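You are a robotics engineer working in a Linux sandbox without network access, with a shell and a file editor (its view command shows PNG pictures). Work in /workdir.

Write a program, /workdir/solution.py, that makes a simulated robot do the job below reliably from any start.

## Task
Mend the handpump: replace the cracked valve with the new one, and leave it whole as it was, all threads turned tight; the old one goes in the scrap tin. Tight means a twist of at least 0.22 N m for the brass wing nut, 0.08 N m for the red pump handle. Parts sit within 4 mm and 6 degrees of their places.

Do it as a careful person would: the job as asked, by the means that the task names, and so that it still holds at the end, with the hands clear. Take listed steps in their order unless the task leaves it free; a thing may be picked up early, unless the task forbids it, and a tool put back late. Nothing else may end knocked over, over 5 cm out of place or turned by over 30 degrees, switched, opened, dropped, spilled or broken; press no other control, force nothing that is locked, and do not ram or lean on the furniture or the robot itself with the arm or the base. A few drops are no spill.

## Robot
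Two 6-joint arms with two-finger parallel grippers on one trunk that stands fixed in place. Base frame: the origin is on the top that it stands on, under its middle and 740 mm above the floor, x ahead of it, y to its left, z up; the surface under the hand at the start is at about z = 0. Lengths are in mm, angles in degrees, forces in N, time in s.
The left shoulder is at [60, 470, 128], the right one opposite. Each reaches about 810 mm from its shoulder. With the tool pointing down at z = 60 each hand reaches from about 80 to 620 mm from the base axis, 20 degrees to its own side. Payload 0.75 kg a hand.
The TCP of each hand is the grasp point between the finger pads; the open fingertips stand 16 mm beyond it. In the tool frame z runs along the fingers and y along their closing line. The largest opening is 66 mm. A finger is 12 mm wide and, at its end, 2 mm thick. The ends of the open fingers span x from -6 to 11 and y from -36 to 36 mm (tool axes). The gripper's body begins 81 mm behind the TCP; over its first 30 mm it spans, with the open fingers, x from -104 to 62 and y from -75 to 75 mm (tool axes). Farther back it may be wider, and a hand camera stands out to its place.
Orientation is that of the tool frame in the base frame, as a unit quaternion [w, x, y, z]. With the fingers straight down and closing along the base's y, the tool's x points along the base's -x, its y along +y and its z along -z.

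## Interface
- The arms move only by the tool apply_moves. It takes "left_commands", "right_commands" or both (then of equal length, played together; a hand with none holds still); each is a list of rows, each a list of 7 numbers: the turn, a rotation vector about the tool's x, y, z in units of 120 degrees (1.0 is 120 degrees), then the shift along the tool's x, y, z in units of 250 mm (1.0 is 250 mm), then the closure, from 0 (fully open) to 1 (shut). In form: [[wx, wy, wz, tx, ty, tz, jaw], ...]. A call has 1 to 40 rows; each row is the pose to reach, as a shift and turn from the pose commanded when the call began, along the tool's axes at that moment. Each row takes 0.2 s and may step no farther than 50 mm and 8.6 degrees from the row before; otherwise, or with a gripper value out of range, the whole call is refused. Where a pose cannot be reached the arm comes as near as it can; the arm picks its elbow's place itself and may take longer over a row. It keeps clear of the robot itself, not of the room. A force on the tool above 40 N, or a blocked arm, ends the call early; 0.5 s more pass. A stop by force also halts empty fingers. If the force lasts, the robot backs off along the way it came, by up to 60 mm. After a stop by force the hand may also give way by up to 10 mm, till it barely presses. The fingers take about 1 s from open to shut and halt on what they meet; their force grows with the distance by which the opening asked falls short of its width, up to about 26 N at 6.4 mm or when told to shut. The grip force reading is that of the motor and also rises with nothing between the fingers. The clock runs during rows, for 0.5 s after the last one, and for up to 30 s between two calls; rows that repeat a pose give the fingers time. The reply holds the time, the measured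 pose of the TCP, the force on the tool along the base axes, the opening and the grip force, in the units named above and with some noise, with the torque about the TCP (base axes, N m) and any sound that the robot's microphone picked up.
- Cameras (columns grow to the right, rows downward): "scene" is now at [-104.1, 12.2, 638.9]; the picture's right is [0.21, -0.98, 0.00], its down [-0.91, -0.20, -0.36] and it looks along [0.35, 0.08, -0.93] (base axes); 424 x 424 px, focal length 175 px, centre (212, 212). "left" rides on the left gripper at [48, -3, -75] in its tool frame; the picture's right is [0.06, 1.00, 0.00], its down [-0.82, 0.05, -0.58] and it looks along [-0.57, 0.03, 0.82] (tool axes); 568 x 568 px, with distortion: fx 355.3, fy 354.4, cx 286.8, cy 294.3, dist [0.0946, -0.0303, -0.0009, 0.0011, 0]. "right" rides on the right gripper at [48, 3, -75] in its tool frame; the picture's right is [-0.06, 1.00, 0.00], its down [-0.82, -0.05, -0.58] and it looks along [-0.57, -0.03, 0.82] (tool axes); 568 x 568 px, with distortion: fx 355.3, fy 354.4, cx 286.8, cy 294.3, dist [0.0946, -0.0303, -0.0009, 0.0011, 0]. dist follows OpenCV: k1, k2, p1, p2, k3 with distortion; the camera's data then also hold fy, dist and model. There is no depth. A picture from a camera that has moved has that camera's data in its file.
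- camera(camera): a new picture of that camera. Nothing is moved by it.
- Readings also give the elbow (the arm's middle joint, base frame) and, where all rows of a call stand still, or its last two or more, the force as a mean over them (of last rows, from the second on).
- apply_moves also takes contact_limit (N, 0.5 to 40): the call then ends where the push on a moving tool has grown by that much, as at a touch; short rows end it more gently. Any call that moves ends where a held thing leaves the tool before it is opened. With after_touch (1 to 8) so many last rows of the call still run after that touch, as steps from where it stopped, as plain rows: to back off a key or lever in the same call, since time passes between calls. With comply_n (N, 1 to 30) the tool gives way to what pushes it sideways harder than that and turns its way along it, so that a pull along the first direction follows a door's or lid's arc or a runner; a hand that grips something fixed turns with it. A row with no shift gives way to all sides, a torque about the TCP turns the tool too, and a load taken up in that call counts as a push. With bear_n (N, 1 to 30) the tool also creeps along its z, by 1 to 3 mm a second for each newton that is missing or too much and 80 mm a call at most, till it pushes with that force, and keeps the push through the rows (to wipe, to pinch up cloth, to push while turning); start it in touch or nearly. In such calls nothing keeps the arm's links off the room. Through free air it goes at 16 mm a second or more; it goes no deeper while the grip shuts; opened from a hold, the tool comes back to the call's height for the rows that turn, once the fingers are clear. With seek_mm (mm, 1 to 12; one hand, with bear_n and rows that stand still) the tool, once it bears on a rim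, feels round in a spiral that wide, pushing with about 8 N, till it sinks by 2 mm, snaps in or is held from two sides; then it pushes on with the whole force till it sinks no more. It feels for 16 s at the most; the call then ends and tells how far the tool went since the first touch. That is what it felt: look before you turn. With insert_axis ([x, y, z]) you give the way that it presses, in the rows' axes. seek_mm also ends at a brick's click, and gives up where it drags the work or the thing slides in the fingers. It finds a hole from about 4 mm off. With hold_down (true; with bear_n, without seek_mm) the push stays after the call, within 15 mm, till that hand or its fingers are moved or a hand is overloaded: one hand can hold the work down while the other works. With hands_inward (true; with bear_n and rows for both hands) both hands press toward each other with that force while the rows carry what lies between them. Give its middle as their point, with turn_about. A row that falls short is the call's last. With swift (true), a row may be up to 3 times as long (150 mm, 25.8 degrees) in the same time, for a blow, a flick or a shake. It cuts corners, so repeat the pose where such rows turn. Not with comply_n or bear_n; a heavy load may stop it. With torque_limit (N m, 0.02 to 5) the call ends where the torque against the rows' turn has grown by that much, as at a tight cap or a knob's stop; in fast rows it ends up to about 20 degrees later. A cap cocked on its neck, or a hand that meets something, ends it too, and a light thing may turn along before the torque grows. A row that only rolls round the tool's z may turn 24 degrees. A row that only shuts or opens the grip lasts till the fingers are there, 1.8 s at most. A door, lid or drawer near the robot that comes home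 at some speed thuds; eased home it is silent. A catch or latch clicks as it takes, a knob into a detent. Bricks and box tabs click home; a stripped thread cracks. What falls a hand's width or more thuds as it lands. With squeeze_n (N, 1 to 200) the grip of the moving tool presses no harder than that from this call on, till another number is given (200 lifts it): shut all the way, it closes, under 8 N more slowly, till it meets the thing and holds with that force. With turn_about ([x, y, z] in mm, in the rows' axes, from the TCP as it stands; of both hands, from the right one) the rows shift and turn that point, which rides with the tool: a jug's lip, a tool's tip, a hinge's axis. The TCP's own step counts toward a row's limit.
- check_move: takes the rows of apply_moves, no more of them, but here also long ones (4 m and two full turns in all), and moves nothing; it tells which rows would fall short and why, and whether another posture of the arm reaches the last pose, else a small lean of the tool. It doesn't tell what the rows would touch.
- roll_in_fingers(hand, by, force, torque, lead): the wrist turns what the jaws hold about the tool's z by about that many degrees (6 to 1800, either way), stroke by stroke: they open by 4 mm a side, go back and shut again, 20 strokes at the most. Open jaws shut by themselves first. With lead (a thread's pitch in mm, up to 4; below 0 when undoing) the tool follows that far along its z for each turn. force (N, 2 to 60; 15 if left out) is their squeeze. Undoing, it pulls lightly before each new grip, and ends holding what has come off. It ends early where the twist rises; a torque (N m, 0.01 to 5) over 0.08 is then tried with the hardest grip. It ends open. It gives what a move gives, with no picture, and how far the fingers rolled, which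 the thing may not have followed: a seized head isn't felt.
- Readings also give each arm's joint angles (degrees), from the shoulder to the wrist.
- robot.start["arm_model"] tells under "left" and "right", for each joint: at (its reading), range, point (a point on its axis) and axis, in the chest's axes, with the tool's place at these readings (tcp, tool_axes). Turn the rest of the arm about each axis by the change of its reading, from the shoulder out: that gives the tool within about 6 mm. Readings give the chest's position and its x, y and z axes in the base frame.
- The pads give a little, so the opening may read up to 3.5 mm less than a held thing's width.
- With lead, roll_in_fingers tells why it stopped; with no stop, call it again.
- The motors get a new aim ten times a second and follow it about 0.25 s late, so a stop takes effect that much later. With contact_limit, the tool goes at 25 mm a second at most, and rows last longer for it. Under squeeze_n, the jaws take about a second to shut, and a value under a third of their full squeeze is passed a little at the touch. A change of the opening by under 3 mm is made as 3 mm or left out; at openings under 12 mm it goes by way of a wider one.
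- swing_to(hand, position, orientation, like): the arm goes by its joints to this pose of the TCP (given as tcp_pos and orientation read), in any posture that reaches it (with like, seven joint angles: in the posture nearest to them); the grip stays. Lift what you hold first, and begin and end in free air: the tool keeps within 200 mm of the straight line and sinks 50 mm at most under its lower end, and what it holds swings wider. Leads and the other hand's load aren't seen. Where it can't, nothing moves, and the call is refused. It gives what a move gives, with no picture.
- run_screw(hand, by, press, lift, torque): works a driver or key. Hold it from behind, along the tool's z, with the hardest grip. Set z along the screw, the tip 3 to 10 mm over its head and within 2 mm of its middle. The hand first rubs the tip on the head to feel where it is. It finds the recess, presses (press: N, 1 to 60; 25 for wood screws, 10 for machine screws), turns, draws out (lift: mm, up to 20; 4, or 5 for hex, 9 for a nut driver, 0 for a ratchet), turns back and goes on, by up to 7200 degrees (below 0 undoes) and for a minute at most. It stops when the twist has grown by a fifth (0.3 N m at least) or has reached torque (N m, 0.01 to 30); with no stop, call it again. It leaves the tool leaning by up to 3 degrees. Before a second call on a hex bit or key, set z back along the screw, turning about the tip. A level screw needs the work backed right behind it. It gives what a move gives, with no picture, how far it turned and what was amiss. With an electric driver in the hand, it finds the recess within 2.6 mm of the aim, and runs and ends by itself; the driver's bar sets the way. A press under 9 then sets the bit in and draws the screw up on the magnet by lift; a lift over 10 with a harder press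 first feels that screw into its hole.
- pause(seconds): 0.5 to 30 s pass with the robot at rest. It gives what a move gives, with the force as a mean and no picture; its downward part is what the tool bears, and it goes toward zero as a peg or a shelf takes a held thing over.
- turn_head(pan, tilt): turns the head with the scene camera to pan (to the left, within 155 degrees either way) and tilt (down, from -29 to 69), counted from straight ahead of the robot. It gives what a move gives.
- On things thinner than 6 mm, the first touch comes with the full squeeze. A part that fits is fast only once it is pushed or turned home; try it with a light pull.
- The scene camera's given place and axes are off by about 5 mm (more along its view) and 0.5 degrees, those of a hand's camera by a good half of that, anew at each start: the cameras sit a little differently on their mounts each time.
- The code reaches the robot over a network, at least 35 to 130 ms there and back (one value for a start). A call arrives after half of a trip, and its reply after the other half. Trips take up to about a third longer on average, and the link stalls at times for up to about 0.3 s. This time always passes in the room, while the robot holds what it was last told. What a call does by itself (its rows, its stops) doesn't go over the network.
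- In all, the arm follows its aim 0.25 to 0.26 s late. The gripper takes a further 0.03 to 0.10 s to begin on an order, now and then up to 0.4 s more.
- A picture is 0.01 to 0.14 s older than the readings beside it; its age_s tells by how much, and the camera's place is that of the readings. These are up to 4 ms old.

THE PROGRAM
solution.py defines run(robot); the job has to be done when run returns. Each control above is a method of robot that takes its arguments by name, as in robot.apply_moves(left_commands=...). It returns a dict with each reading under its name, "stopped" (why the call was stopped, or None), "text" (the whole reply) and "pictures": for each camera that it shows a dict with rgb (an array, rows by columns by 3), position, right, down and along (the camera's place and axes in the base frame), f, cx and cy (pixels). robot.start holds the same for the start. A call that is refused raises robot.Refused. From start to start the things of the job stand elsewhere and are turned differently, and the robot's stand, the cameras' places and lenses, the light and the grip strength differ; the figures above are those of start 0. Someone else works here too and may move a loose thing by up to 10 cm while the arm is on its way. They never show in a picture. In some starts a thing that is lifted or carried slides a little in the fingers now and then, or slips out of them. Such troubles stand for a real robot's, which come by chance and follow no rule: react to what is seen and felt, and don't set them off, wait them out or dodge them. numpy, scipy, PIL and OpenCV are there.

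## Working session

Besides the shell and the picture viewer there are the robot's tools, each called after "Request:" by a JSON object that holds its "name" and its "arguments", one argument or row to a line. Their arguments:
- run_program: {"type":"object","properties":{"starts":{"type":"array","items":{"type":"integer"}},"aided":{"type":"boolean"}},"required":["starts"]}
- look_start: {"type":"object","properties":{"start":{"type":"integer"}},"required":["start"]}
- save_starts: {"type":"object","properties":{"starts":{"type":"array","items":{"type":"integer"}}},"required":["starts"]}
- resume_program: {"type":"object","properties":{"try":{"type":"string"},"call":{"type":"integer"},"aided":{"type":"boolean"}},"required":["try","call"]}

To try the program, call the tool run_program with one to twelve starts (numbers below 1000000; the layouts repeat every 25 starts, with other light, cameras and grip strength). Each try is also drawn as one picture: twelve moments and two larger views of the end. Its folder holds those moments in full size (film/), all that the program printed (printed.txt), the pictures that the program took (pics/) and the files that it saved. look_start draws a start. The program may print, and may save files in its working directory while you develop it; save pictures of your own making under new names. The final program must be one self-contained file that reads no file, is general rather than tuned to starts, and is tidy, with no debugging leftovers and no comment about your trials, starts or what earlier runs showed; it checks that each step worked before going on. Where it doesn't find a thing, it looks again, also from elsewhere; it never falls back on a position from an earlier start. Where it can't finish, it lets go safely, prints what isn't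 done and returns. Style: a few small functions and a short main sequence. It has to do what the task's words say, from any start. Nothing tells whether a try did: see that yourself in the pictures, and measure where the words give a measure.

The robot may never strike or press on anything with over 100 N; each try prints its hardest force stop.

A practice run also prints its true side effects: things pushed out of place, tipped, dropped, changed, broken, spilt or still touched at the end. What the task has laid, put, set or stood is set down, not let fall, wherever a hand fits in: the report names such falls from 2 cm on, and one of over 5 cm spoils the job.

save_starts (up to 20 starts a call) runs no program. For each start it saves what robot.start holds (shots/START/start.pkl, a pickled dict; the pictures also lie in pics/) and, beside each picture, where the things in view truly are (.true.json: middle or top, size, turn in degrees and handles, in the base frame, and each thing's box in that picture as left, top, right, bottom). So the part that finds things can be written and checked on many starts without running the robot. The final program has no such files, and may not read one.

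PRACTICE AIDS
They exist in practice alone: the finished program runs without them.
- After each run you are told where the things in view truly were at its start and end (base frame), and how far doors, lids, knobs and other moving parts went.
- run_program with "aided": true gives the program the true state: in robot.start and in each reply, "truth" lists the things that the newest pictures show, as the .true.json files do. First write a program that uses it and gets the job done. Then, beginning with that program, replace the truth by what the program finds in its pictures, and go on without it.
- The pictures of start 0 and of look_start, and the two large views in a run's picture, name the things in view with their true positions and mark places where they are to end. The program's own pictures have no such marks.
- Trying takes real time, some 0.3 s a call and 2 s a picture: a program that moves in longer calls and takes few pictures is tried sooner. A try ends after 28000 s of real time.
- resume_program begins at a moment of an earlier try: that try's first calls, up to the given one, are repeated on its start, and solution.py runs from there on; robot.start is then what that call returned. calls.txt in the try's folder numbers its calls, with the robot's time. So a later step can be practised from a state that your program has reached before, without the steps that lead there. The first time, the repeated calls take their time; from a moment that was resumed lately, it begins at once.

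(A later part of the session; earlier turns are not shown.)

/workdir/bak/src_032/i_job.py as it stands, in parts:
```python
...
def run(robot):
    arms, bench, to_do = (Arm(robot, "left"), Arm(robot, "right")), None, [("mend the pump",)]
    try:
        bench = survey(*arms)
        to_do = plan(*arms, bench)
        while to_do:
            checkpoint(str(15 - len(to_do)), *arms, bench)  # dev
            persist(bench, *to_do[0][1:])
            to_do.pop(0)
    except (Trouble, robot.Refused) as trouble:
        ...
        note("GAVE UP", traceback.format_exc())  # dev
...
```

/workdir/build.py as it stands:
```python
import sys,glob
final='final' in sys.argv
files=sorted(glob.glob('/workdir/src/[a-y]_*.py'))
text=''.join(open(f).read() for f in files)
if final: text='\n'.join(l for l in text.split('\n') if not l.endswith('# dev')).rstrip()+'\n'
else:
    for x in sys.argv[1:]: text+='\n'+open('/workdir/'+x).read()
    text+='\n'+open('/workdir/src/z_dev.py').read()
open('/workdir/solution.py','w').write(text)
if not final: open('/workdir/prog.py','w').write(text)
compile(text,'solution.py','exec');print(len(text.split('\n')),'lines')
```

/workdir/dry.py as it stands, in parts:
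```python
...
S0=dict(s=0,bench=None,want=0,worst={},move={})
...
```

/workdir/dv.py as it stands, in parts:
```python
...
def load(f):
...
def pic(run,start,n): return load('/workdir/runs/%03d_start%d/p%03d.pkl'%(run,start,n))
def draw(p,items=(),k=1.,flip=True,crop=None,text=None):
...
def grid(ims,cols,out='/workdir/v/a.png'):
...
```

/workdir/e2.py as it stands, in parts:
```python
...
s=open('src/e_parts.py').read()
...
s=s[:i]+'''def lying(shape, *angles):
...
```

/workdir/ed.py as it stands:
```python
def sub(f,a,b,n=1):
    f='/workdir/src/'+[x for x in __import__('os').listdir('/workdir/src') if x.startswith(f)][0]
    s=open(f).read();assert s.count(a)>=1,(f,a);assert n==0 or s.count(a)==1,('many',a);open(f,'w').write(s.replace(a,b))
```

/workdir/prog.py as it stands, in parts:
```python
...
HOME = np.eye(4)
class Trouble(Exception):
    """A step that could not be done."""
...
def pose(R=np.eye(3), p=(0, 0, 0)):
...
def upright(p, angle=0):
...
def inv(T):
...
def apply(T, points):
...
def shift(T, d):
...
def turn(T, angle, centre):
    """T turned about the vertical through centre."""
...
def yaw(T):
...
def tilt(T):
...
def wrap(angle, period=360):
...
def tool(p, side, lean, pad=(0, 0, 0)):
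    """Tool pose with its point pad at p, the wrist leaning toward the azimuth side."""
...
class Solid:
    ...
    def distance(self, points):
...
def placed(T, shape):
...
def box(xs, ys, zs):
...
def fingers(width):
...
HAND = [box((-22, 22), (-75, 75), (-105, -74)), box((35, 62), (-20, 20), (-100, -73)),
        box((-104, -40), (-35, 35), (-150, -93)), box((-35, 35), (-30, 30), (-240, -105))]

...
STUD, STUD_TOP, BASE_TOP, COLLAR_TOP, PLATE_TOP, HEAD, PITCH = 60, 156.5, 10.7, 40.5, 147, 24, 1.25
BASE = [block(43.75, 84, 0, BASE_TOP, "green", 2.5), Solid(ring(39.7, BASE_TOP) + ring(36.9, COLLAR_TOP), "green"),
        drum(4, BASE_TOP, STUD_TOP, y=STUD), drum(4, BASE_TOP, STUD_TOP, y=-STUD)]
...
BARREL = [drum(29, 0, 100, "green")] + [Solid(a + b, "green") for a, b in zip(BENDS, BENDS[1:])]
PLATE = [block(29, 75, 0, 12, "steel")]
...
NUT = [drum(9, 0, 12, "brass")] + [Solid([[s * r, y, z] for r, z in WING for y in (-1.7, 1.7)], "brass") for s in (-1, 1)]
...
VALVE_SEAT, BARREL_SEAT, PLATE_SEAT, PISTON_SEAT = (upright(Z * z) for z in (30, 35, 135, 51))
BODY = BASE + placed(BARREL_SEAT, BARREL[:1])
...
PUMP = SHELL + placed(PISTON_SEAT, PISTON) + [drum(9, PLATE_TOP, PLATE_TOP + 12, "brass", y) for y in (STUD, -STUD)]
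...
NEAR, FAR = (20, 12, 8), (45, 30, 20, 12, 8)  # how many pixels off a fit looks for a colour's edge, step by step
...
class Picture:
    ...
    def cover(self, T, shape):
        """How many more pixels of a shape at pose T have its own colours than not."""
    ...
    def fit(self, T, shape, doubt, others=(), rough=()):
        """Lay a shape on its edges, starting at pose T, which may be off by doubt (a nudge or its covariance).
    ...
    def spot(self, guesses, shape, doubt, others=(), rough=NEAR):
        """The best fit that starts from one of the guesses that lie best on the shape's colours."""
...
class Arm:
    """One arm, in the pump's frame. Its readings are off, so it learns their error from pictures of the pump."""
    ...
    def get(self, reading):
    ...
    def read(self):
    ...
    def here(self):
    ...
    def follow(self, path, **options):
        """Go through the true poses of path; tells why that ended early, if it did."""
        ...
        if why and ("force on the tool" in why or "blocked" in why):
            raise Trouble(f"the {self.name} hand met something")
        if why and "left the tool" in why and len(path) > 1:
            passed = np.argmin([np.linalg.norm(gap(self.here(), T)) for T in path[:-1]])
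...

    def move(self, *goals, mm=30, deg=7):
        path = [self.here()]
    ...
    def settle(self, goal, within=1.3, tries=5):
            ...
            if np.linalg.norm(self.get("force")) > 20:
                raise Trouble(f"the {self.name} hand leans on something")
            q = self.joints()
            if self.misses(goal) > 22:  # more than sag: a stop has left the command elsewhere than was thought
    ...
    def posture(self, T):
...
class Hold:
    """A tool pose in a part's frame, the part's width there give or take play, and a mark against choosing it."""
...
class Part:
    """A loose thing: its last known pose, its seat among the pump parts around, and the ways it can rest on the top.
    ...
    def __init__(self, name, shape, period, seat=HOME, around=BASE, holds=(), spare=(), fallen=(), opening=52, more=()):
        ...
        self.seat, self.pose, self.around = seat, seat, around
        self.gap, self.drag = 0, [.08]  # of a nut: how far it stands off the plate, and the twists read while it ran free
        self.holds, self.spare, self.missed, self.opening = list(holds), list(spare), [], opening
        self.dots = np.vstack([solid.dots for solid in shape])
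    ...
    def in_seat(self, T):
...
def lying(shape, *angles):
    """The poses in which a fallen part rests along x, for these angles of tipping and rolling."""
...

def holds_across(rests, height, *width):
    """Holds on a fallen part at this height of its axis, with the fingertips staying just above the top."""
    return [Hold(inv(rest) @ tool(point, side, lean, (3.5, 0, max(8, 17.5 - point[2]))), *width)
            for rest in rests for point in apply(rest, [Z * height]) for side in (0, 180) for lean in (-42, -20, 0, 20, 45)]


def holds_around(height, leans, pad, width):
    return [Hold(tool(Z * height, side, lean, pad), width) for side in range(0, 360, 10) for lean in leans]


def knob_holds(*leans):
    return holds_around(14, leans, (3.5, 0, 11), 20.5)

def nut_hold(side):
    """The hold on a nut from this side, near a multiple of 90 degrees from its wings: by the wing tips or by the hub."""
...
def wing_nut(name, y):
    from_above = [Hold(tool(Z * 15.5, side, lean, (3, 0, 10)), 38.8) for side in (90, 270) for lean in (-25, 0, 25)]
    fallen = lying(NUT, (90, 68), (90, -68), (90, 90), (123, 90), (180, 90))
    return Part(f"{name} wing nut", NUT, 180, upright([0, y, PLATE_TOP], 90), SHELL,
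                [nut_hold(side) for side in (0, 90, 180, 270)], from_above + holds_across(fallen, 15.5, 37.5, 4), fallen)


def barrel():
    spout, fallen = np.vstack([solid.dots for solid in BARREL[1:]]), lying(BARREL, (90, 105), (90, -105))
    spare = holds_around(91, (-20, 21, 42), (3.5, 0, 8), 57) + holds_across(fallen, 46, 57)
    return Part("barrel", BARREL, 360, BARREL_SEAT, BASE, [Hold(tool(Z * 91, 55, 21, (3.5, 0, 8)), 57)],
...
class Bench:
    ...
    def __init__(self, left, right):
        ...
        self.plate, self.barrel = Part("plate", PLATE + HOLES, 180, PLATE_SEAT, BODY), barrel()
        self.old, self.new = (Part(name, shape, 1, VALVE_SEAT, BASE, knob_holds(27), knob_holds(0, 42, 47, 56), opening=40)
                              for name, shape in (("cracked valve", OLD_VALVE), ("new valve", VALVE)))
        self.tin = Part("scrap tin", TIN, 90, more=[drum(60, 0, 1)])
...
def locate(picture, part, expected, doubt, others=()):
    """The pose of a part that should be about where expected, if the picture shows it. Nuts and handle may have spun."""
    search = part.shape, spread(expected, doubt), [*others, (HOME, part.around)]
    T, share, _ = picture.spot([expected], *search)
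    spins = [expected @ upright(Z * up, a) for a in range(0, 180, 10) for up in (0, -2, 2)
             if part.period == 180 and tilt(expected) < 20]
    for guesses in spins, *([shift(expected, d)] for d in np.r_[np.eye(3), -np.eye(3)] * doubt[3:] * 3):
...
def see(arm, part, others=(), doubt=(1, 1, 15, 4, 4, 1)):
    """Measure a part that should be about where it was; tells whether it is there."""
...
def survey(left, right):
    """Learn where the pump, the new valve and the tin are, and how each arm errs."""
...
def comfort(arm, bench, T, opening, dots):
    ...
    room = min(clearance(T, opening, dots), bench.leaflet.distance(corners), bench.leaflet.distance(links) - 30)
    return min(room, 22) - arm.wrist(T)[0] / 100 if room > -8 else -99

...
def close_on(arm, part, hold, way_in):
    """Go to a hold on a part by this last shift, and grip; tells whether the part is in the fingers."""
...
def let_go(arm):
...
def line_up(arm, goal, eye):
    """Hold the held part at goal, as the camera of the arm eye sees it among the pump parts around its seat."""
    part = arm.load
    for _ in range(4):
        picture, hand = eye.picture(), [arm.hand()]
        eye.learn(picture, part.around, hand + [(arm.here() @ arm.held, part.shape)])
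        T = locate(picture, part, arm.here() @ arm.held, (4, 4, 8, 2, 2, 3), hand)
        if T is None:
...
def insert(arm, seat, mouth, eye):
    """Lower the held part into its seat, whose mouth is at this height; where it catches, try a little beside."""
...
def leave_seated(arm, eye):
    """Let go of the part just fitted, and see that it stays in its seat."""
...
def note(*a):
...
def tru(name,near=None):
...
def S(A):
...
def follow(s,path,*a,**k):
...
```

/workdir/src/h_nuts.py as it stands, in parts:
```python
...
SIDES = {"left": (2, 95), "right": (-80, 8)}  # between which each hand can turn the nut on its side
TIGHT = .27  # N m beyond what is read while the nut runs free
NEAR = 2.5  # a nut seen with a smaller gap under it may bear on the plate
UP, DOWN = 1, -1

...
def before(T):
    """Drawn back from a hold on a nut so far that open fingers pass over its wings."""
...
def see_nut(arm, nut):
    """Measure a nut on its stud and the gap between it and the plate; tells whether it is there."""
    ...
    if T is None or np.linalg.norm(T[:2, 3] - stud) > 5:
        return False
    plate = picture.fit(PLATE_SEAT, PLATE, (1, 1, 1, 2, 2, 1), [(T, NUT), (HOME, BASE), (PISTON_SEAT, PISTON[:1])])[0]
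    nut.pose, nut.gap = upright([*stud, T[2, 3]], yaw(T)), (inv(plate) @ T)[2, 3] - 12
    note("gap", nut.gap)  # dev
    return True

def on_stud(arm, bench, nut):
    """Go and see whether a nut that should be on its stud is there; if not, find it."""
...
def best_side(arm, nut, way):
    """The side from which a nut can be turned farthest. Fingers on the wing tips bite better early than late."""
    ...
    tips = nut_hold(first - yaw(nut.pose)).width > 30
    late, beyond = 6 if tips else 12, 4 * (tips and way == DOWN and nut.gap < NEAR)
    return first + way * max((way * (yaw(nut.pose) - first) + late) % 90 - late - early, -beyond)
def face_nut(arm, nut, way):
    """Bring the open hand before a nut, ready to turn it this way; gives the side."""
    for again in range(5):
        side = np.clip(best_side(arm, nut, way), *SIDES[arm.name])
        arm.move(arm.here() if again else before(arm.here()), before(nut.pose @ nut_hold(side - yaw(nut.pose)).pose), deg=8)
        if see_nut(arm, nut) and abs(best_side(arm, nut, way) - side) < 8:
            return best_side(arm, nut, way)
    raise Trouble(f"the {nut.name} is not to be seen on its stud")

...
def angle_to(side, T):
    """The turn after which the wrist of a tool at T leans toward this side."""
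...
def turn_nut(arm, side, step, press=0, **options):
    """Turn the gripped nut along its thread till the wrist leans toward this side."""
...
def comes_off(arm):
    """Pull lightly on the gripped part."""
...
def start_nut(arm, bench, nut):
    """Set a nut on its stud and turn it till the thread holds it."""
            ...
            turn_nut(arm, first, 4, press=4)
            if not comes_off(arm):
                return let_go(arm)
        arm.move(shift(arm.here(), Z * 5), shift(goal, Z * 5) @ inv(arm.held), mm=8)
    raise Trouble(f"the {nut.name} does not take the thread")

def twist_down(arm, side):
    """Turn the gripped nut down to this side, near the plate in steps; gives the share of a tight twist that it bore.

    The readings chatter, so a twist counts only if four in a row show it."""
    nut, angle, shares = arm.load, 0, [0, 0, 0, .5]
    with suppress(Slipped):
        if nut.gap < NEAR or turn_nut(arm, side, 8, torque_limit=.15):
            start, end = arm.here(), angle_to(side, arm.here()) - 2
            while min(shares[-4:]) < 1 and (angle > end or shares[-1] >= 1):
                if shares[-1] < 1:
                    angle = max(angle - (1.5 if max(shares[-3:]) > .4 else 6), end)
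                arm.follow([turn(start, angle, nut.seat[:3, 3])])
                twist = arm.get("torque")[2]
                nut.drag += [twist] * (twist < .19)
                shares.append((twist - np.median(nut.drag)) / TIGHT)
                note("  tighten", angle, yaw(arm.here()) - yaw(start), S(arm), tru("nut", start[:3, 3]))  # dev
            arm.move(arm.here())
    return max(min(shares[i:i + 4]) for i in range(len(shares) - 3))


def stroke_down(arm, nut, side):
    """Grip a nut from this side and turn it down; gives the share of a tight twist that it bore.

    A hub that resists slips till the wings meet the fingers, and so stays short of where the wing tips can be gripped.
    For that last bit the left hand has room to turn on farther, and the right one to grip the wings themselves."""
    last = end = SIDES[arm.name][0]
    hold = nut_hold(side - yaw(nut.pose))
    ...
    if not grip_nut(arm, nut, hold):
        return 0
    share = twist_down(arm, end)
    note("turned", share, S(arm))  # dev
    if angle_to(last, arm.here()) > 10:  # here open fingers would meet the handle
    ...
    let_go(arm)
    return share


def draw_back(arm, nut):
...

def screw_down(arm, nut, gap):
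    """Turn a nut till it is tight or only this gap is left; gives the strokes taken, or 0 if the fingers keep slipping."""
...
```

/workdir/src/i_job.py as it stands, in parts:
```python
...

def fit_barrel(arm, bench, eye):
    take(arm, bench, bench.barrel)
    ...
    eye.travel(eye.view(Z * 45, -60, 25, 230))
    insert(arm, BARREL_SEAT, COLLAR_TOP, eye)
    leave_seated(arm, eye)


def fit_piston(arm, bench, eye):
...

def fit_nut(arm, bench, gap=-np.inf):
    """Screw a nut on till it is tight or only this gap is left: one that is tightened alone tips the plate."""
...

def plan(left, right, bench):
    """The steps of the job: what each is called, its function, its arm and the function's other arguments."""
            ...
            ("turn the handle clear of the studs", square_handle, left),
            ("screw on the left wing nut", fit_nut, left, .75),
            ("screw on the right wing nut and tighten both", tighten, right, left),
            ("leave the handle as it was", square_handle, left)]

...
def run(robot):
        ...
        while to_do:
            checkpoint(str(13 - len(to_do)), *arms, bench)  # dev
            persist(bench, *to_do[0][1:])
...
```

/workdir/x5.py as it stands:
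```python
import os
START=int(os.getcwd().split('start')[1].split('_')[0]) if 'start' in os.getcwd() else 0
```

```bash
cd /workdir; ls runs | grep -E "start(13|38|63)$"; ./lg 30 13 "take new|grip new|STOP|TROUBLE" 170 | head; ./lg 36 63 "take new|grip new|STOP|TROUBLE" 200 | head -12; ls runs/036_start63/film; cat > t_hand.py <<'E'
from dv import *
import re
L=open('runs/036_start62/log.txt').read().split('\n')
i=[k for k,l in enumerate(L) if 'CHECKPOINT 8' in l][0]
ps=[l.split()[3:5] for l in L[i:i+40] if ' PIC ' in l];print(ps)
E
python3 t_hand.py
```

```text
017_start13
025_start13
026_start13
030_start13
031_start13
032_start13
036_start63
320.9 c224 STOP  1 (left hand): the held thing left the tool p[0.5 64.7 173.5] side 95 lean 48 F[0.3, 0.5, 0.8] M[0.0, -0.03, 0.01] w15.8/30.0 T[nut [0, 60, 164] yaw -61.
320.9 c224 TROUBLE the left nut slipped from the left hand p[0.5 64.7 173.5] side 95 lean 48 F[0.3, 0.5, 0.8] M[0.0, -0.03, 0.01] w15.8/30.0
993.2 c738 take new valve -5.77 p[-90.6 29.8 24.5] side 1 lean 42
1004.0 c746 grip new valve 20.50 [-0.23 -0.29 -0.13 1.11 0.24 -0.21] p[-90.9 29. 24.5] side 2 lean 42 F[-1.4, 2.3, 1.2] M[-0.03, -0.03, -0.01] w20.7/30.0
1027.9 c764 take new valve 22 p[4.1 150.1 24.8] side 84 lean 27
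1037.9 c772 grip new valve 20.50 [0.06 -0.07 -0.25 -0.65 0.82 -0.56] p[5.1 150.6 25.2] side 83 lean 27 F[-1.0, 0.4, 1.5] M[-0.06, -0.06, -0.01] w20.7/30.2
1188.4 c917 TROUBLE the piston is not in its seat p[1.8 0.1 274.8] side -64 lean 57 F[-0.6, -1.3, -2.0] w60.0/0.1
1205.3 c933 TROUBLE the piston was not found p[212.5 -425.5 290.5] side 73 lean 13 F[-2.5, -0.7, -2.3] w60.0/0.1
1225.6 c950 TROUBLE the piston was not found p[212.4 -425.5 291.7] side 71 lean 13 F[-1.9, -0.4, -1.5] w60.0/0.0
1245.5 c967 TROUBLE the piston was not found p[212.5 -425.9 291. ] side 72 lean 13 F[-1.4, -1.1, -1.5] w60.0/0.0
25.8 c22 STOP left hand out of reach, approached as far as the arm can p[3.6 173. 260.6] side -119 lean 6 F[0.7, -1.0, 1.4] w66.0/0.1 
968.5 c743 take new valve left -19.85 72 p[-91.2 33.5 24.2] side 42 lean 47
997.0 c756 TROUBLE the left hand leans on something p[-94.7 28.2 30.9] side 42 lean 48 F[-17.0, -8.4, 12.4] w39.8/0.0
997.0 c757 take new valve left -16.77 72 p[-90.4 27.3 26.1] side 2 lean 42
1012.7 c758 STOP  3 (left hand): the force on the tool passed its limit at 40 N  p[-95.7 29.8 39.4] side 40 lean 47 F[0.2, 0.1, 1.0] w39.8/0.1 
1012.7 c758 TROUBLE the left hand met something p[-95.7 29.8 39.4] side 40 lean 47 F[0.2, 0.1, 1.0] w39.8/0.1
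1012.7 c759 take new valve left -16.77 72 p[-90.4 27.3 26.1] side 2 lean 42
1028.9 c760 STOP  3 (left hand): the force on the tool passed its limit at 46 N  p[-96.3 31.6 39. ] side 38 lean 46 F[-5.3, -0.5, -0.1] w39.8/0.1 
1028.9 c760 TROUBLE the left hand met something p[-96.3 31.6 39. ] side 38 lean 46 F[-5.3, -0.5, -0.1] w39.8/0.1
1028.9 c761 take new valve left -16.77 72 p[-90.4 27.3 26.1] side 2 lean 42
1044.3 c762 STOP  2 (left hand): the force on the tool passed its limit at 46 N  p[-96.3 31.7 38.8] side 39 lean 46 F[-5.8, -0.8, -0.8] w39.8/0.0 
1044.3 c762 TROUBLE the left hand met something p[-96.3 31.7 38.8] side 39 lean 46 F[-5.8, -0.8, -0.8] w39.8/0.0
00_0s.png
01_37s.png
02_88s.png
03_125s.png
04_174s.png
05_266s.png
06_373s.png
07_572s.png
08_668s.png
09_785s.png
10_969s.png
11_1075s.png
[['127', 'right'], ['128', 'left'], ['129', 'left'], ['130', 'left'], ['131', 'left']]
```

```bash
cd /workdir; for r in 25 26 31 32; do echo R$r; ./lg $r 13 "take new|grip new" 170 | head -4; done; cat > t_hand.py <<'E'
from dv import *
import re
ims=[]
for r,s in((36,62),(36,64)):
  PA=pickle.load(open('runs/%03d_start%d/paths.pk'%(r,s),'rb'))
  L=open('runs/%03d_start%d/log.txt'%(r,s)).read().split('\n')
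  for ck in(7,8):
    i=[k for k,l in enumerate(L) if 'CHECKPOINT %d'%ck in l][0]
    want='right' if ck==7 else 'left'
    l=[l for l in L[i:i+60] if ' PIC ' in l and want in l][0];n=int(l.split()[3]);c=int(l.split()[1][1:])
    o=[x for x in PA if x[0]!=want and x[1]<=c][-1]
    p=pic(r,s,n);p.in_front=[];ims.append(draw(p,[(o[4],HAND),(o[4],fingers(o[2]))],k=1.3))
grid(ims[:2],2)
E
python3 t_hand.py
```

```text
R25
R26
R31
R32
```

View /workdir/v/a.png

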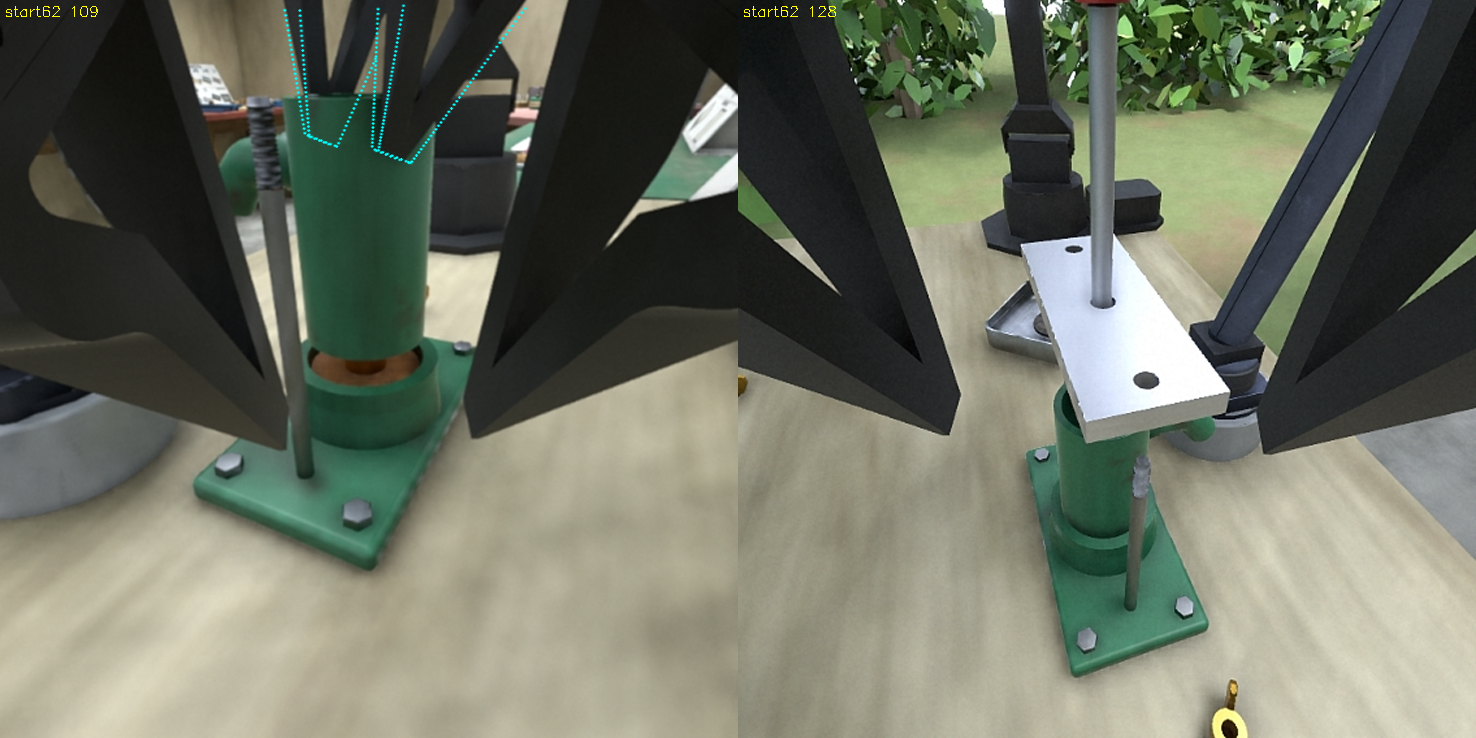

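```bash
cd /workdir; cat > t_13.py <<'E'
from dry import *
S0.update(s=13,bench=None,arms=[],rows=0)
L,R=Arm(Rb,'left'),Arm(Rb,'right');b=prog.survey(L,R)
dots=np.vstack([x.dots for x in BASE]+[np.array([[4*np.cos(a),y+4*np.sin(a),z] for z in range(10,157,2) for a in np.arange(0,6.3,.5) for y in(60,-60)])])
print(b.new.pose[:3,3])
for h,pad in((14,(3.5,0,11)),(17,(3.5,0,7))):
  print(h,pad)
  for lean in(30,33,36,39,42,45,50,56):
    row=''
    for side in(-20,-15,-10,-5,0,5,40,45,50,60,70):
        T=b.new.pose@tool(Z*h,side,lean,pad);near=apply(inv(T),dots);d=[s.distance(near) for s in HAND+fingers(40)]
        row+=' %3d:%4.0f%3.0f%3.0f q%2.0f'%(side,d[0],d[3],min(d[1],d[2],d[4],d[5]),L.posture(T)[0]) if L.posture(T)[0]<77 else ' '*19
    print(lean,row)
E
python3 t_13.py; grep -h " take " runs/036_start6[124]/log.txt runs/033_start*/log.txt | sed -E 's/^ *[0-9.]+ c[0-9]+ take //; s/ p\[.*\] / /' | awk '{print}' | sed -E 's/(-?[0-9]+)\.[0-9]+/\1/' | grep -- " -[0-9]* [0-9]* side" | sort | uniq -c | sort -rn | head -20
```

```text
[-95.  29.   0.]
14 (3.5, 0, 11)
30                                                                                                                                                                                                                  
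33                                                            -5:   7  5 11 q77   0:   9 -3  7 q76   5:  11-11 -1 q76                                                                                               
36                     -15:  -2 21 12 q77 -10:   1 13  5 q76  -5:   4  5  7 q76   0:   6 -3  7 q75   5:   8-11 -1 q75  40:   4  3  4 q77                                                                            
39  -20:  -8 17 10 q77 -15:  -5 21 10 q76 -10:  -2 13  5 q75  -5:   1  5  2 q74   0:   3 -3  3 q74   5:   5-11 -1 q73  40:   1  3  2 q75  45:  -1 11  6 q76                                                         
42  -20: -11 17  7 q76 -15:  -8 21  7 q75 -10:  -5 13  4 q74  -5:  -2  5 -2 q73   0:  -0 -3 -1 q73   5:   2-11 -1 q72  40:  -2  3  1 q73  45:  -4 11  5 q75  50:  -7 19 11 q76                                      
45  -20: -14 17  6 q75 -15: -10 21  6 q74 -10:  -7 13  3 q73  -5:  -4  5 -4 q72   0:  -2 -3 -6 q71   5:  -1-11 -6 q71  40:  -4  3 -0 q72  45:  -6 11  5 q73  50:  -9 19 10 q74                                      
50  -20: -15 17  3 q73 -15: -15 17  3 q72 -10: -12 13 -2 q71  -5:  -9  5 -6 q70   0:  -6 -3-10 q70   5:  -5-11-10 q69  40:  -8  3 -2 q69  45: -11 11  4 q71  50: -14 19  9 q72  60: -12 33  9 q76                   
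56  -20: -15  9  3 q72 -15: -15  9  3 q71 -10: -15 11 -1 q70  -5: -13  5 -6 q69   0: -11 -3-12 q68   5:  -9-11-12 q67  40: -12  3 -2 q67  45: -15 11  4 q68  50: -15 19  6 q69  60: -12 33  7 q74                   
17 (3.5, 0, 7)
30                                                                                                                                                                                                                  
33                                                                                0:  11 -3  7 q77   5:  12-11 -1 q77                                                                                               
36                                        -10:   3 13  7 q76  -5:   5  5  6 q76   0:   8 -3  5 q75   5:   9-11 -1 q75  40:   6  3  4 q77                                                                            
39  -20:  -7 17  9 q77 -15:  -4 21 10 q76 -10:  -0 13  4 q75  -5:   3  5  3 q75   0:   5 -3  2 q74   5:   7-11 -1 q74  40:   3  3  3 q75  45:   0 11  5 q77                                                         
42  -20: -10 17  8 q76 -15:  -6 21  9 q75 -10:  -3 13  4 q74  -5:  -0  5 -0 q74   0:   2 -3 -1 q73   5:   3-11 -1 q73  40:   0  3  1 q74  45:  -2 11  5 q75  50:  -6 19 10 q76                                      
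45  -20: -12 17  8 q75 -15:  -8 21  8 q74 -10:  -5 13  3 q73  -5:  -2  5 -4 q72   0:  -0 -3 -4 q72   5:   1-11 -4 q71  40:  -2  3  0 q72  45:  -4 11  4 q74  50:  -7 19 10 q75                                      
50  -20: -15 17  4 q74 -15: -12 18  5 q73 -10: -10 13  0 q72  -5:  -7  5 -5 q71   0:  -4 -3-12 q70   5:  -2-11-12 q69  40:  -6  3 -1 q70  45:  -9 11  4 q71  50: -12 19  9 q73  60: -12 33 11 q77                   
56  -20: -15 11  4 q72 -15: -15 10  5 q71 -10: -14 10  1 q70  -5: -11  5 -6 q69   0:  -8 -3-12 q68   5:  -7-11-12 q67  40: -10  3 -2 q67  45: -13 11  3 q69  50: -15 19  8 q70  60: -12 33  8 q74                   
      1 right wing nut right -8 66 side -135 lean 48
      1 right wing nut right -8 352 side -27 lean 2
      1 right wing nut right -8 352 side -127 lean 20
      1 right wing nut right -8 266 side 29 lean 20
      1 right wing nut right -7 352 side -116 lean 45
      1 right wing nut right -6 0 side -66 lean 48
      1 right wing nut right -5 352 side 41 lean 20
      1 right wing nut right -4 66 side -134 lean 48
      1 right wing nut right -4 298 side -71 lean 2
      1 right wing nut right -4 298 side -144 lean 21
      1 right wing nut right -3 352 side -132 lean 46
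      1 right wing nut right -10 266 side -153 lean 20
      1 right wing nut right -1 66 side 99 lean 25
      1 right wing nut right -1 66 side 101 lean 45
      1 right wing nut right -1 66 side -102 lean 48
      1 right wing nut right -1 0 side -67 lean 48
      1 right wing nut right -0 66 side -135 lean 48
      1 right wing nut left -30 352 side -65 lean 20
```

```bash
cd /workdir; cp -r src bak/src_036; cat > e3.py <<'E'
from ed import sub
# arm
sub('d','''            raise Trouble(f"the {self.name} hand met something")
        if why and "left''','''            self.give_way()
        if why and "left''')
sub('d','''                raise Trouble(f"the {self.name} hand leans on something")
''','''                self.give_way()
''')
sub('d','''    def move(self, *goals''','''    def give_way(self):
        """Forget the sag, since what was taken for it may have been a push, and give up the move."""
        self.sag = self.SAG
        raise Trouble(f"the {self.name} hand met something")

    def move(self, *goals''')
sub('b','box((-35, 35), (-30, 30), (-240, -105))','box((-35, 35), (-27, 27), (-240, -105))')
sub('g','if room > -8 else -99','if room > -4 else -99')
# parts
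sub('e','''        self.gap, self.drag = 0, [.08]  # of a nut: how far it stands off the plate, and the twists read while it ran free
''','''        self.gap, self.seen_at = 0, yaw(seat)  # of a nut: how far it stood off the plate when last seen, and at what angle
        self.drag = [.08]  # of a nut: the twists read while it ran free
''')
sub('e','def holds_across(rests, height, *width):','def holds_across(rests, sides, height, *width):')
sub('e','for side in (0, 180) for lean in (-42','for side in sides for lean in (-42')
sub('e','''def holds_around(height, leans, pad, width):
    return [Hold(tool(Z * height, side, lean, pad), width) for side in range(0, 360, 10) for lean in leans]''',
'''def holds_around(height, leans, pad, width, step=10):
    return [Hold(tool(Z * height, side, lean, pad), width) for side in range(0, 360, step) for lean in leans]''')
sub('e','''def knob_holds(*leans):
    return holds_around(14, leans, (3.5, 0, 11), 20.5)''','''def knob_holds(*leans, step=10):
    return holds_around(14, leans, (3.5, 0, 11), 20.5, step)''')
sub('e','''    from_above = [Hold(tool(Z * 15.5, side, lean, (3, 0, 10)), 38.8) for side in (90, 270) for lean in (-25, 0, 25)]
    fallen = lying(NUT, (90, 68), (90, -68), (90, 90), (123, 90), (180, 90))
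''','''    fallen = lying(NUT, (90, 68), (90, -68), (90, 90), (123, 90), (180, 90))
    spare = [Hold(tool(Z * 15.5, side, lean, (3, 0, 10)), 38.8) for side in (90, 270) for lean in (-25, 0, 25)]
    spare += holds_across(fallen, (0, 180), 15.5, 37.5, 4) + holds_across(fallen[:3], (90, 270), 6, 11.5, 3, 8)
''')
sub('e','from_above + holds_across(fallen, 15.5, 37.5, 4), fallen)','spare, fallen)')
sub('e','holds_across(fallen, 46, 57)','holds_across(fallen, (0, 180), 46, 57)')
sub('e','''        self.old, self.new = (Part(name, shape, 1, VALVE_SEAT, BASE, knob_holds(27), knob_holds(0, 42, 47, 56), opening=40)
''','''        spare = knob_holds(0, 42, 47, 56) + knob_holds(39, step=5)
        self.old, self.new = (Part(name, shape, 1, VALVE_SEAT, BASE, knob_holds(27), spare, opening=40)
''')
# looking
sub('f','''    """The pose of a part that should be about where expected, if the picture shows it. Nuts and handle may have spun."""''',
'''    """The pose of a part that should be about where expected, if the picture shows it. It may have spun in its place."""''')
sub('f','''for a in range(0, 180, 10) for up in (0, -2, 2)
             if part.period == 180 and tilt(expected) < 20]''','''for a in range(0, part.period, 10) for up in (0, -2, 2)
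             if part.period >= 180 and doubt[2] > 5 and tilt(expected) < 20]''')
sub('g','''    """Hold the held part at goal, as the camera of the arm eye sees it among the pump parts around its seat."""
    part = arm.load
''','''    """Hold the held part at goal, as the camera of the arm eye sees it among the pump parts around its seat.

    Only its spout tells the barrel's angle, and that is hidden from there."""
    part = arm.load
    doubt = 4, 4, 8 if part.period == 180 else .01, 2, 2, 3
''')
sub('g','locate(picture, part, arm.here() @ arm.held, (4, 4, 8, 2, 2, 3), hand)','locate(picture, part, arm.here() @ arm.held, doubt, hand)')
sub('i','''    insert(arm, BARREL_SEAT, COLLAR_TOP, eye)
    leave_seated(arm, eye)
''','''    insert(arm, BARREL_SEAT, COLLAR_TOP, eye)
    leave_seated(arm, eye)
    square_barrel(arm, bench.barrel)
''')
sub('i','''def fit_barrel(''','''def square_barrel(arm, barrel):
    """Turn the barrel in its seat till the spout points as it did, with the fingers above the spout and off the studs."""
    for _ in range(8):
        arm.move(shift(BARREL_SEAT @ barrel.holds[0].pose, Z * 30), mm=10)
        barrel.pose = BARREL_SEAT
        if see(arm, barrel) and barrel.in_seat(barrel.pose):
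            off = yaw(barrel.pose)
            if abs(off) < 2.5:
                return
            hold = Hold(tool(Z * 97, 55 + np.clip(off, 0, 18) - off, 21, (3.5, 0, 8)), 57)
            if close_on(arm, barrel, hold, -Z * 24):
                arm.move(turn(arm.here(), -np.clip(off, -18, 18), Z), deg=2)
                let_go(arm)
                arm.move(shift(arm.here(), Z * 24), mm=10)
    raise Trouble("the spout does not point the right way")


def fit_barrel(''')
# nuts
sub('h','''TIGHT = .27  # N m beyond what is read while the nut runs free
NEAR = 2.5  # a nut seen with a smaller gap under it may bear on the plate
''','''TIGHT = .26  # N m beyond what is read while the nut runs free
LOW = 1.7  # a nut seen with a smaller gap under it may bear on the plate
''')
sub('h','nut.gap < NEAR','nut.gap < LOW',0)
sub('h','''    nut.pose, nut.gap = upright([*stud, T[2, 3]], yaw(T)), (inv(plate) @ T)[2, 3] - 12
    note("gap", nut.gap)  # dev
''','''    seen, expected = (inv(plate) @ T)[2, 3] - 12.4, nut.gap + PITCH * wrap(yaw(T) - nut.seen_at) / 360
    nut.pose, nut.gap, nut.seen_at = upright([*stud, T[2, 3]], yaw(T)), .6 * expected + .4 * seen, yaw(T)
    note("gap", seen, nut.gap)  # dev
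''')
sub('h','''        side = np.clip(best_side(arm, nut, way), *SIDES[arm.name])
        arm.move(arm.here() if again else before(arm.here()), before(nut.pose @ nut_hold(side - yaw(nut.pose)).pose), deg=8)
        if see_nut(arm, nut) and abs(best_side(arm, nut, way) - side) < 8:
            return best_side(arm, nut, way)
''','''        side, expected = np.clip(best_side(arm, nut, way), *SIDES[arm.name]), yaw(nut.pose)
        arm.move(arm.here() if again else before(arm.here()), before(nut.pose @ nut_hold(side - expected).pose), deg=8)
        if see_nut(arm, nut):
            if abs(best_side(arm, nut, way) - side) < 8:
                return best_side(arm, nut, way)
            if again and abs(wrap(yaw(nut.pose) - expected)) < 4:
                return side
''')
s=open('src/h_nuts.py').read();i=s.index('def twist_down');j=s.index('def stroke_down')
s=s[:i]+'''def twist_down(arm, side):
    """Turn the gripped nut down to this side, near the plate in steps; tells whether it bore a tight twist.

    The readings chatter, so several in a row must show that. A hold on the wing tips gives way soon after, so there
    their median counts; any other hold waits at each high reading, and counts only if the twist stays."""
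    nut, tips, angle, twists = arm.load, arm.get("grip_width") > 30, 0, [0, 0, 0, 0, TIGHT / 2]

    def tight():
        return (np.median(twists[-5:]) if tips else min(twists[-4:])) >= TIGHT

    with suppress(Slipped):
        if nut.gap < LOW or turn_nut(arm, side, 8, torque_limit=.15):
            start, end = arm.here(), angle_to(side, arm.here()) - 2
            while not tight() and (angle > end or twists[-1] >= TIGHT):
                if twists[-1] < (3 * TIGHT if tips else TIGHT):
                    angle = max(angle - (1.5 if max(twists[-3:]) > .4 * TIGHT else 6), end)
                arm.follow([turn(start, angle, nut.seat[:3, 3])])
                twist = arm.get("torque")[2]
                nut.drag += [twist] * (twist < .19)
                twists.append(twist - np.median(nut.drag))
                note("  tighten", angle, yaw(arm.here()) - yaw(start), S(arm), tru("nut", start[:3, 3]))  # dev
            arm.move(arm.here())
    return tight()


'''+s[j:]
i=s.index('def screw_down')
s=s[:i]+'''def is_home(nut):
    """Whether a nut stands about as it did at first, where it just reaches the plate."""
    return nut.gap < PITCH / 4 and abs(wrap(yaw(nut.pose) - yaw(nut.seat) + 15, 180)) < 35


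def screw_down(arm, nut, tight):
    """Turn a nut down till it is tight, or else only till it reaches the plate."""
    for _ in range(int(12 + 6 * max(nut.gap, 0))):
        side = face_nut(arm, nut, DOWN)
        if not tight and is_home(nut) or stroke_down(arm, nut, side) and nut.gap < LOW:
            return draw_back(arm, nut)
    draw_back(arm, nut)
    raise Trouble(f"the {nut.name} does not come tight")
'''
open('src/h_nuts.py','w').write(s)
sub('h','turn it down; gives the share of a tight twist that it bore.','turn it down; tells whether it bore a tight twist.')
sub('h','''        return 0
    share = twist_down(arm, end)
    note("turned", share, S(arm))  # dev''','''        return False
    tight = twist_down(arm, end)
    note("turned", 1 * tight, S(arm))  # dev''')
sub('h','''    return share
''','''    return tight
''')
sub('h','''            if not comes_off(arm):
                return let_go(arm)''','''            if not comes_off(arm):
                nut.gap = STUD_TOP - PLATE_TOP - 2
                return let_go(arm)''')
s=open('src/i_job.py').read();i=s.index('def fit_nut');j=s.index('def plan')
s=s[:i]+'''def fit_nut(arm, bench, tight):
    nut = bench.nuts[arm.name]
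    if not on_stud(arm, bench, nut):
        start_nut(arm, bench, nut)
    screw_down(arm, nut, tight)


'''+s[j:]
open('src/i_job.py','w').write(s)
sub('i','''            ("screw on the left wing nut", fit_nut, left, .75),
            ("screw on the right wing nut and tighten both", tighten, right, left),
''','''            ("screw on the left wing nut", fit_nut, left, False),  # tightened alone, it would tip the plate
            ("screw on and tighten the right wing nut", fit_nut, right, True),
            ("tighten the left wing nut", fit_nut, left, True),
            ("make sure of the right wing nut", fit_nut, right, True),
''')
sub('i','str(13 - len(to_do))','str(15 - len(to_do))')
E
python3 e3.py && python3 build.py x5.py && cat > t_bar2.py <<'E'
from dv import *
import re
b=barrel()
for r,s in((36,61),(36,62),(36,64),(36,53),(36,58),(36,59),(33,31),(33,32),(33,36),(33,40),(33,43),(33,44)):
    L=open('runs/%03d_start%d/log.txt'%(r,s)).read().split('\n')
    i=[k for k,l in enumerate(L) if 'CHECKPOINT 3' in l][0]
    n=int([l for l in L[i:] if ' PIC ' in l][0].split()[3]);p=pic(r,s,n);out=''
    for a in(0,4,-4,10,-10,20,-20,33,-33,50,-50):
        T=locate(p,b,turn(BARREL_SEAT,a,Z),(1,1,15,4,4,1));out+=' %5s'%('-' if T is None else '%.1f'%yaw(T))
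    print(r,s,out,p.fit(T,BARREL,(1,1,15,4,4,1),[(HOME,BASE)])[1].round(2))
grid([draw(p,[(T,BARREL)],k=1.2)],1)
E
time python3 t_bar2.py
```

```text
1525 lines
36 61    0.1 -144.4 -144.4  10.2   0.1  12.9 -149.7  34.3 -139.6  49.6 -149.7 0.81
36 62  -147.4 -150.2 -150.1 -147.4 -147.4 -147.4 -147.4  36.7 -149.1  49.6 -147.4 0.84
36 64    0.1   0.1   0.1   0.1   0.1  12.0 -150.4  34.2 -150.4  49.6 -150.4 0.79
36 53    0.1   0.1   0.1   0.1   0.1  20.2 -149.1  34.4 -153.1  44.7 -149.1 0.72
36 58  -159.6 -153.5 -151.5 -159.6 -159.6  18.1 -159.6  37.0 -153.8  43.7 -159.6 0.83
36 59  -100.9  -0.2  -0.3 -100.9 -100.9 -100.9 -100.9  32.8 -142.9  51.2 -100.9 0.82
33 31    0.1   0.1   0.1   0.1   0.1  13.3 -148.9  37.9 -142.7  51.3 -148.9 0.82
33 32    0.0   0.0   0.0   0.0   0.0 -149.5 -149.5  34.7 -152.5  44.1 -149.5 0.78
33 36    0.1   0.1   0.0   0.1   0.1 -148.4 -148.4  34.7 -152.1  44.5 -148.4 0.77
33 40  -157.4 -156.2 -153.4 -157.4 -157.4 -157.4 -157.4 -157.3 -152.8  52.6 -157.4 0.83
33 43  -151.6 -152.8 -149.8 -151.6 -151.6 -151.6 -151.6  36.4 -151.6  51.5 -151.6 0.84
33 44    0.2   0.2   0.3   0.2   0.2  11.1 -147.6 -153.4 -153.7  52.2 -147.6 0.83
real	0m41.460s
user	0m41.560s
sys	0m0.060s
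```

View /workdir/v/a.png

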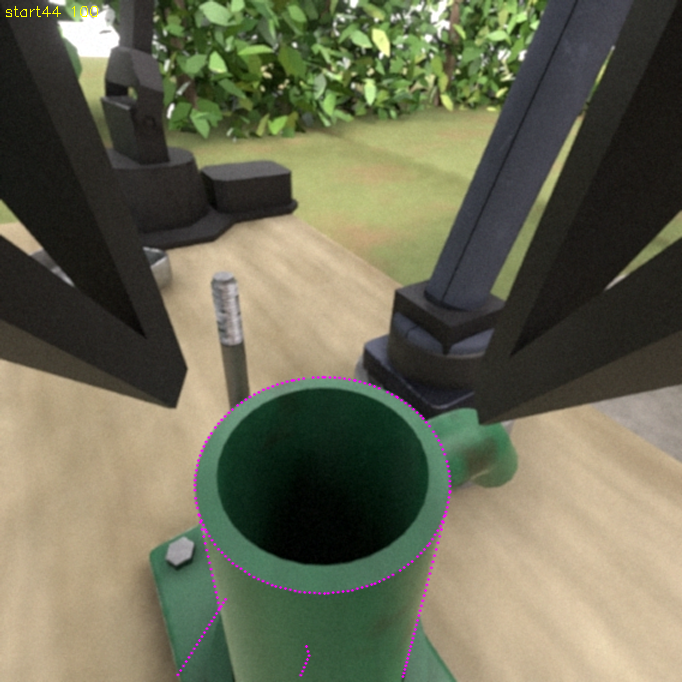

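```bash
cd /workdir; cat > t_bar3.py <<'E'
from dv import *
import re
def est(p,others=()):
    angle=max(range(-60,61,3),key=lambda a:p.cover(HOME,BASE+placed(turn(BARREL_SEAT,a,Z),BARREL)))
    T,share,_=p.fit(turn(BARREL_SEAT,angle,Z),BARREL,(1,1,3,2,2,1),[(HOME,BASE),*others]);return angle,T,share
ims=[]
for r,s in((36,61),(36,62),(36,64),(36,53),(36,58),(36,54),(36,59),(33,31),(33,32),(33,36),(33,40),(33,43),(33,44)):
    L=open('runs/%03d_start%d/log.txt'%(r,s)).read().split('\n');out=''
    first=lambda ck,w='left':int([l for l in L[[k for k,l in enumerate(L) if 'CHECKPOINT '+ck in l][0]:] if ' PIC ' in l and w in l][0].split()[3])
    for n,o in((2,1),(5,1),(6,1),(first('3'),0),(first('8'),0),(first('9'),1)):
        p=pic(r,s,n);a,T,sh=est(p,[(PLATE_SEAT,PLATE)]*o);t=[x for x in p.d['truth'] if 'barrel' in x['name']]
        out+=' |%4d %5.1f %.2f'%(a,yaw(T),sh)
        if s==62: ims.append(draw(p,[(T,BARREL)],k=.8))
    print(r,s,out,t and t[0]['yaw'])
grid(ims,3)
E
time python3 t_bar3.py
```

```text
36 61  |  54  53.9 0.50 |  51  51.0 0.63 |  60  60.0 0.70 |   3   0.2 0.77 |  60  60.0 0.36 | -60 -60.0 0.00 -89.0
36 62  |  51  51.0 0.73 |  57  57.0 0.87 |  57  57.1 0.67 |   3   0.1 0.76 |  60  60.3 0.39 | -60 -60.0 0.00 -90.0
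36 64  |  57  57.0 0.53 |  54  54.0 0.90 |  60  60.1 0.70 |   3   0.2 0.81 |  60  60.7 0.42 | -60 -60.0 0.00 -90.0
36 53  |  54  54.0 0.67 |  51  51.0 0.81 |  57  57.0 0.67 |   3   2.8 0.71 |  60  59.5 0.40 | -60 -60.0 0.00 -89.0
36 58  |  54  53.9 0.63 |  57  57.0 0.90 |  60  60.1 0.73 |   3   2.2 0.69 |  60  59.9 0.52 | -60 -60.0 0.00 -80.0Traceback (most recent call last):
  File "/workdir/t_bar3.py", line 10, in <module>
    for n,o in((2,1),(5,1),(6,1),(first('3'),0),(first('8'),0),(first('9'),1)):
                                                 ~~~~~^^^^^
  File "/workdir/t_bar3.py", line 9, in <lambda>
    first=lambda ck,w='left':int([l for l in L[[k for k,l in enumerate(L) if 'CHECKPOINT '+ck in l][0]:] if ' PIC ' in l and w in l][0].split()[3])
                                               ~~~~~~~~~~~~~~~~~~~~~~~~~~~~~~~~~~~~~~~~~~~~~~~~~~~~^^^
IndexError: list index out of range

real	0m8.986s
user	0m8.905s
sys	0m0.109s
```

View /workdir/v/a.png

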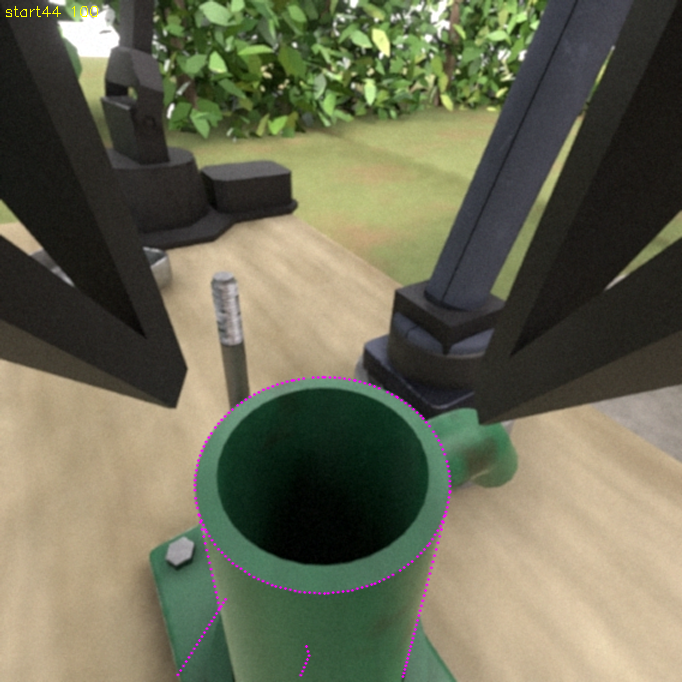

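```bash
cd /workdir; cat > t_bar3.py <<'E'
from dv import *
import re
def est(p,others=(),c=0):
    angle=max(range(-60,61,3),key=lambda a:p.cover(HOME,BASE+placed(turn(BARREL_SEAT,a,Z),BARREL)))
    T,share,_=p.fit(turn(BARREL_SEAT,angle,Z),BARREL,(1,1,3,2,2,1),[(HOME,BASE),*others]);return angle,T,share
ims=[]
for r,s in((36,61),(36,62),(36,64),(36,53),(36,58),(36,59),(33,31),(33,32),(33,36),(33,40),(33,43),(33,44)):
    L=open('runs/%03d_start%d/log.txt'%(r,s)).read().split('\n');out=''
    first=lambda ck,w='left':int([l for l in L[[k for k,l in enumerate(L) if 'CHECKPOINT '+ck in l][0]:] if ' PIC ' in l and w in l][0].split()[3])
    for n,o in((2,1),(3,1),(5,1),(6,1),(first('3'),0),(first('8'),0)):
        p=pic(r,s,n);T=p.spot([HOME],PUMP if o else BODY,[3,3,3,10,10,10] if o else [1,1,1,2,2,2],rough=FAR if o else ())[0];p.place=inv(T)@p.place;p.in_front=[(inv(T)@a,b) for a,b in p.in_front]
        a,T,sh=est(p,[(PLATE_SEAT,PLATE)]*o);t=[x for x in p.d['truth'] if 'barrel' in x['name']]
        out+=' |%4d %5.1f %.2f'%(a,yaw(T),sh)
        if s==62: ims.append(draw(p,[(T,BARREL)],k=.8))
    print(r,s,out,t and t[0]['yaw'])
grid(ims,3)
E
time python3 t_bar3.py
```

```text
36 61  |  57  57.0 0.60 | -18 -18.5 0.63 |  54  54.0 0.65 |  57  57.0 0.57 |   3   2.5 0.70 |  60  60.1 0.36 -90.0
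36 62  |  48  48.0 0.67 |  -3  -2.9 0.66 |  54  54.0 0.84 |  57  57.0 0.70 |   0  -0.1 0.75 |  60  59.8 0.33 -90.0
36 64  |  48  48.0 0.60 |   3   1.9 0.75 |  57  57.0 0.90 |  54  54.0 0.80 |   0  -0.0 0.81 |  60  59.6 0.43 -90.0
36 53  |  57  57.0 0.60 | -15 -15.4 0.61 |  51  51.0 0.80 |  60  60.0 0.70 |   3   2.5 0.71 |  60  59.3 0.37 -89.0
36 58  |  48  48.0 0.63 |  -9  -8.8 0.61 |  54  54.0 0.94 |  57  57.0 0.67 |   0  -0.3 0.75 |  60  60.2 0.46 -80.0
36 59  |  54  54.0 0.50 |  -3  -2.7 0.66 |  51  51.0 0.90 |  60  60.0 0.73 |   3   2.9 0.73 |  57  58.3 0.34 -89.0
33 31  |  57  57.0 0.60 |   3   2.4 0.72 |  54  54.0 0.82 |  57  57.0 0.83 |   3   3.3 0.73 |  60  59.3 0.47 -90.0
33 32  |  48  48.0 0.50 |  -3  -1.7 0.66 |  51  51.0 0.67 |  60  60.0 0.60 |   0  -0.2 0.75 |  60  61.9 0.46 -89.0
33 36  |  51  51.0 0.63 |   0  -0.2 0.65 |  54  54.0 0.84 |  54  54.0 0.87 |   3   2.9 0.72 |  60  59.8 0.41 -90.0
33 40  |  51  51.0 0.60 |  -6  -6.0 0.73 |  51  51.0 0.91 |  60  60.0 0.87 |   0   0.0 0.75 |  60  61.1 0.41 -90.0
33 43  |  51  51.0 0.60 |   6   5.9 0.65 |  51  51.0 0.84 |  57  57.0 0.83 |   0   0.1 0.75 |  60  59.6 0.45 -90.0
33 44  |  48  48.0 0.60 |   6   5.9 0.68 |  51  51.0 0.80 |  57  57.0 0.70 |   0  -0.1 0.77 |  60  61.0 0.36 -89.0
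real	0m26.075s
user	0m26.124s
sys	0m0.092s
```

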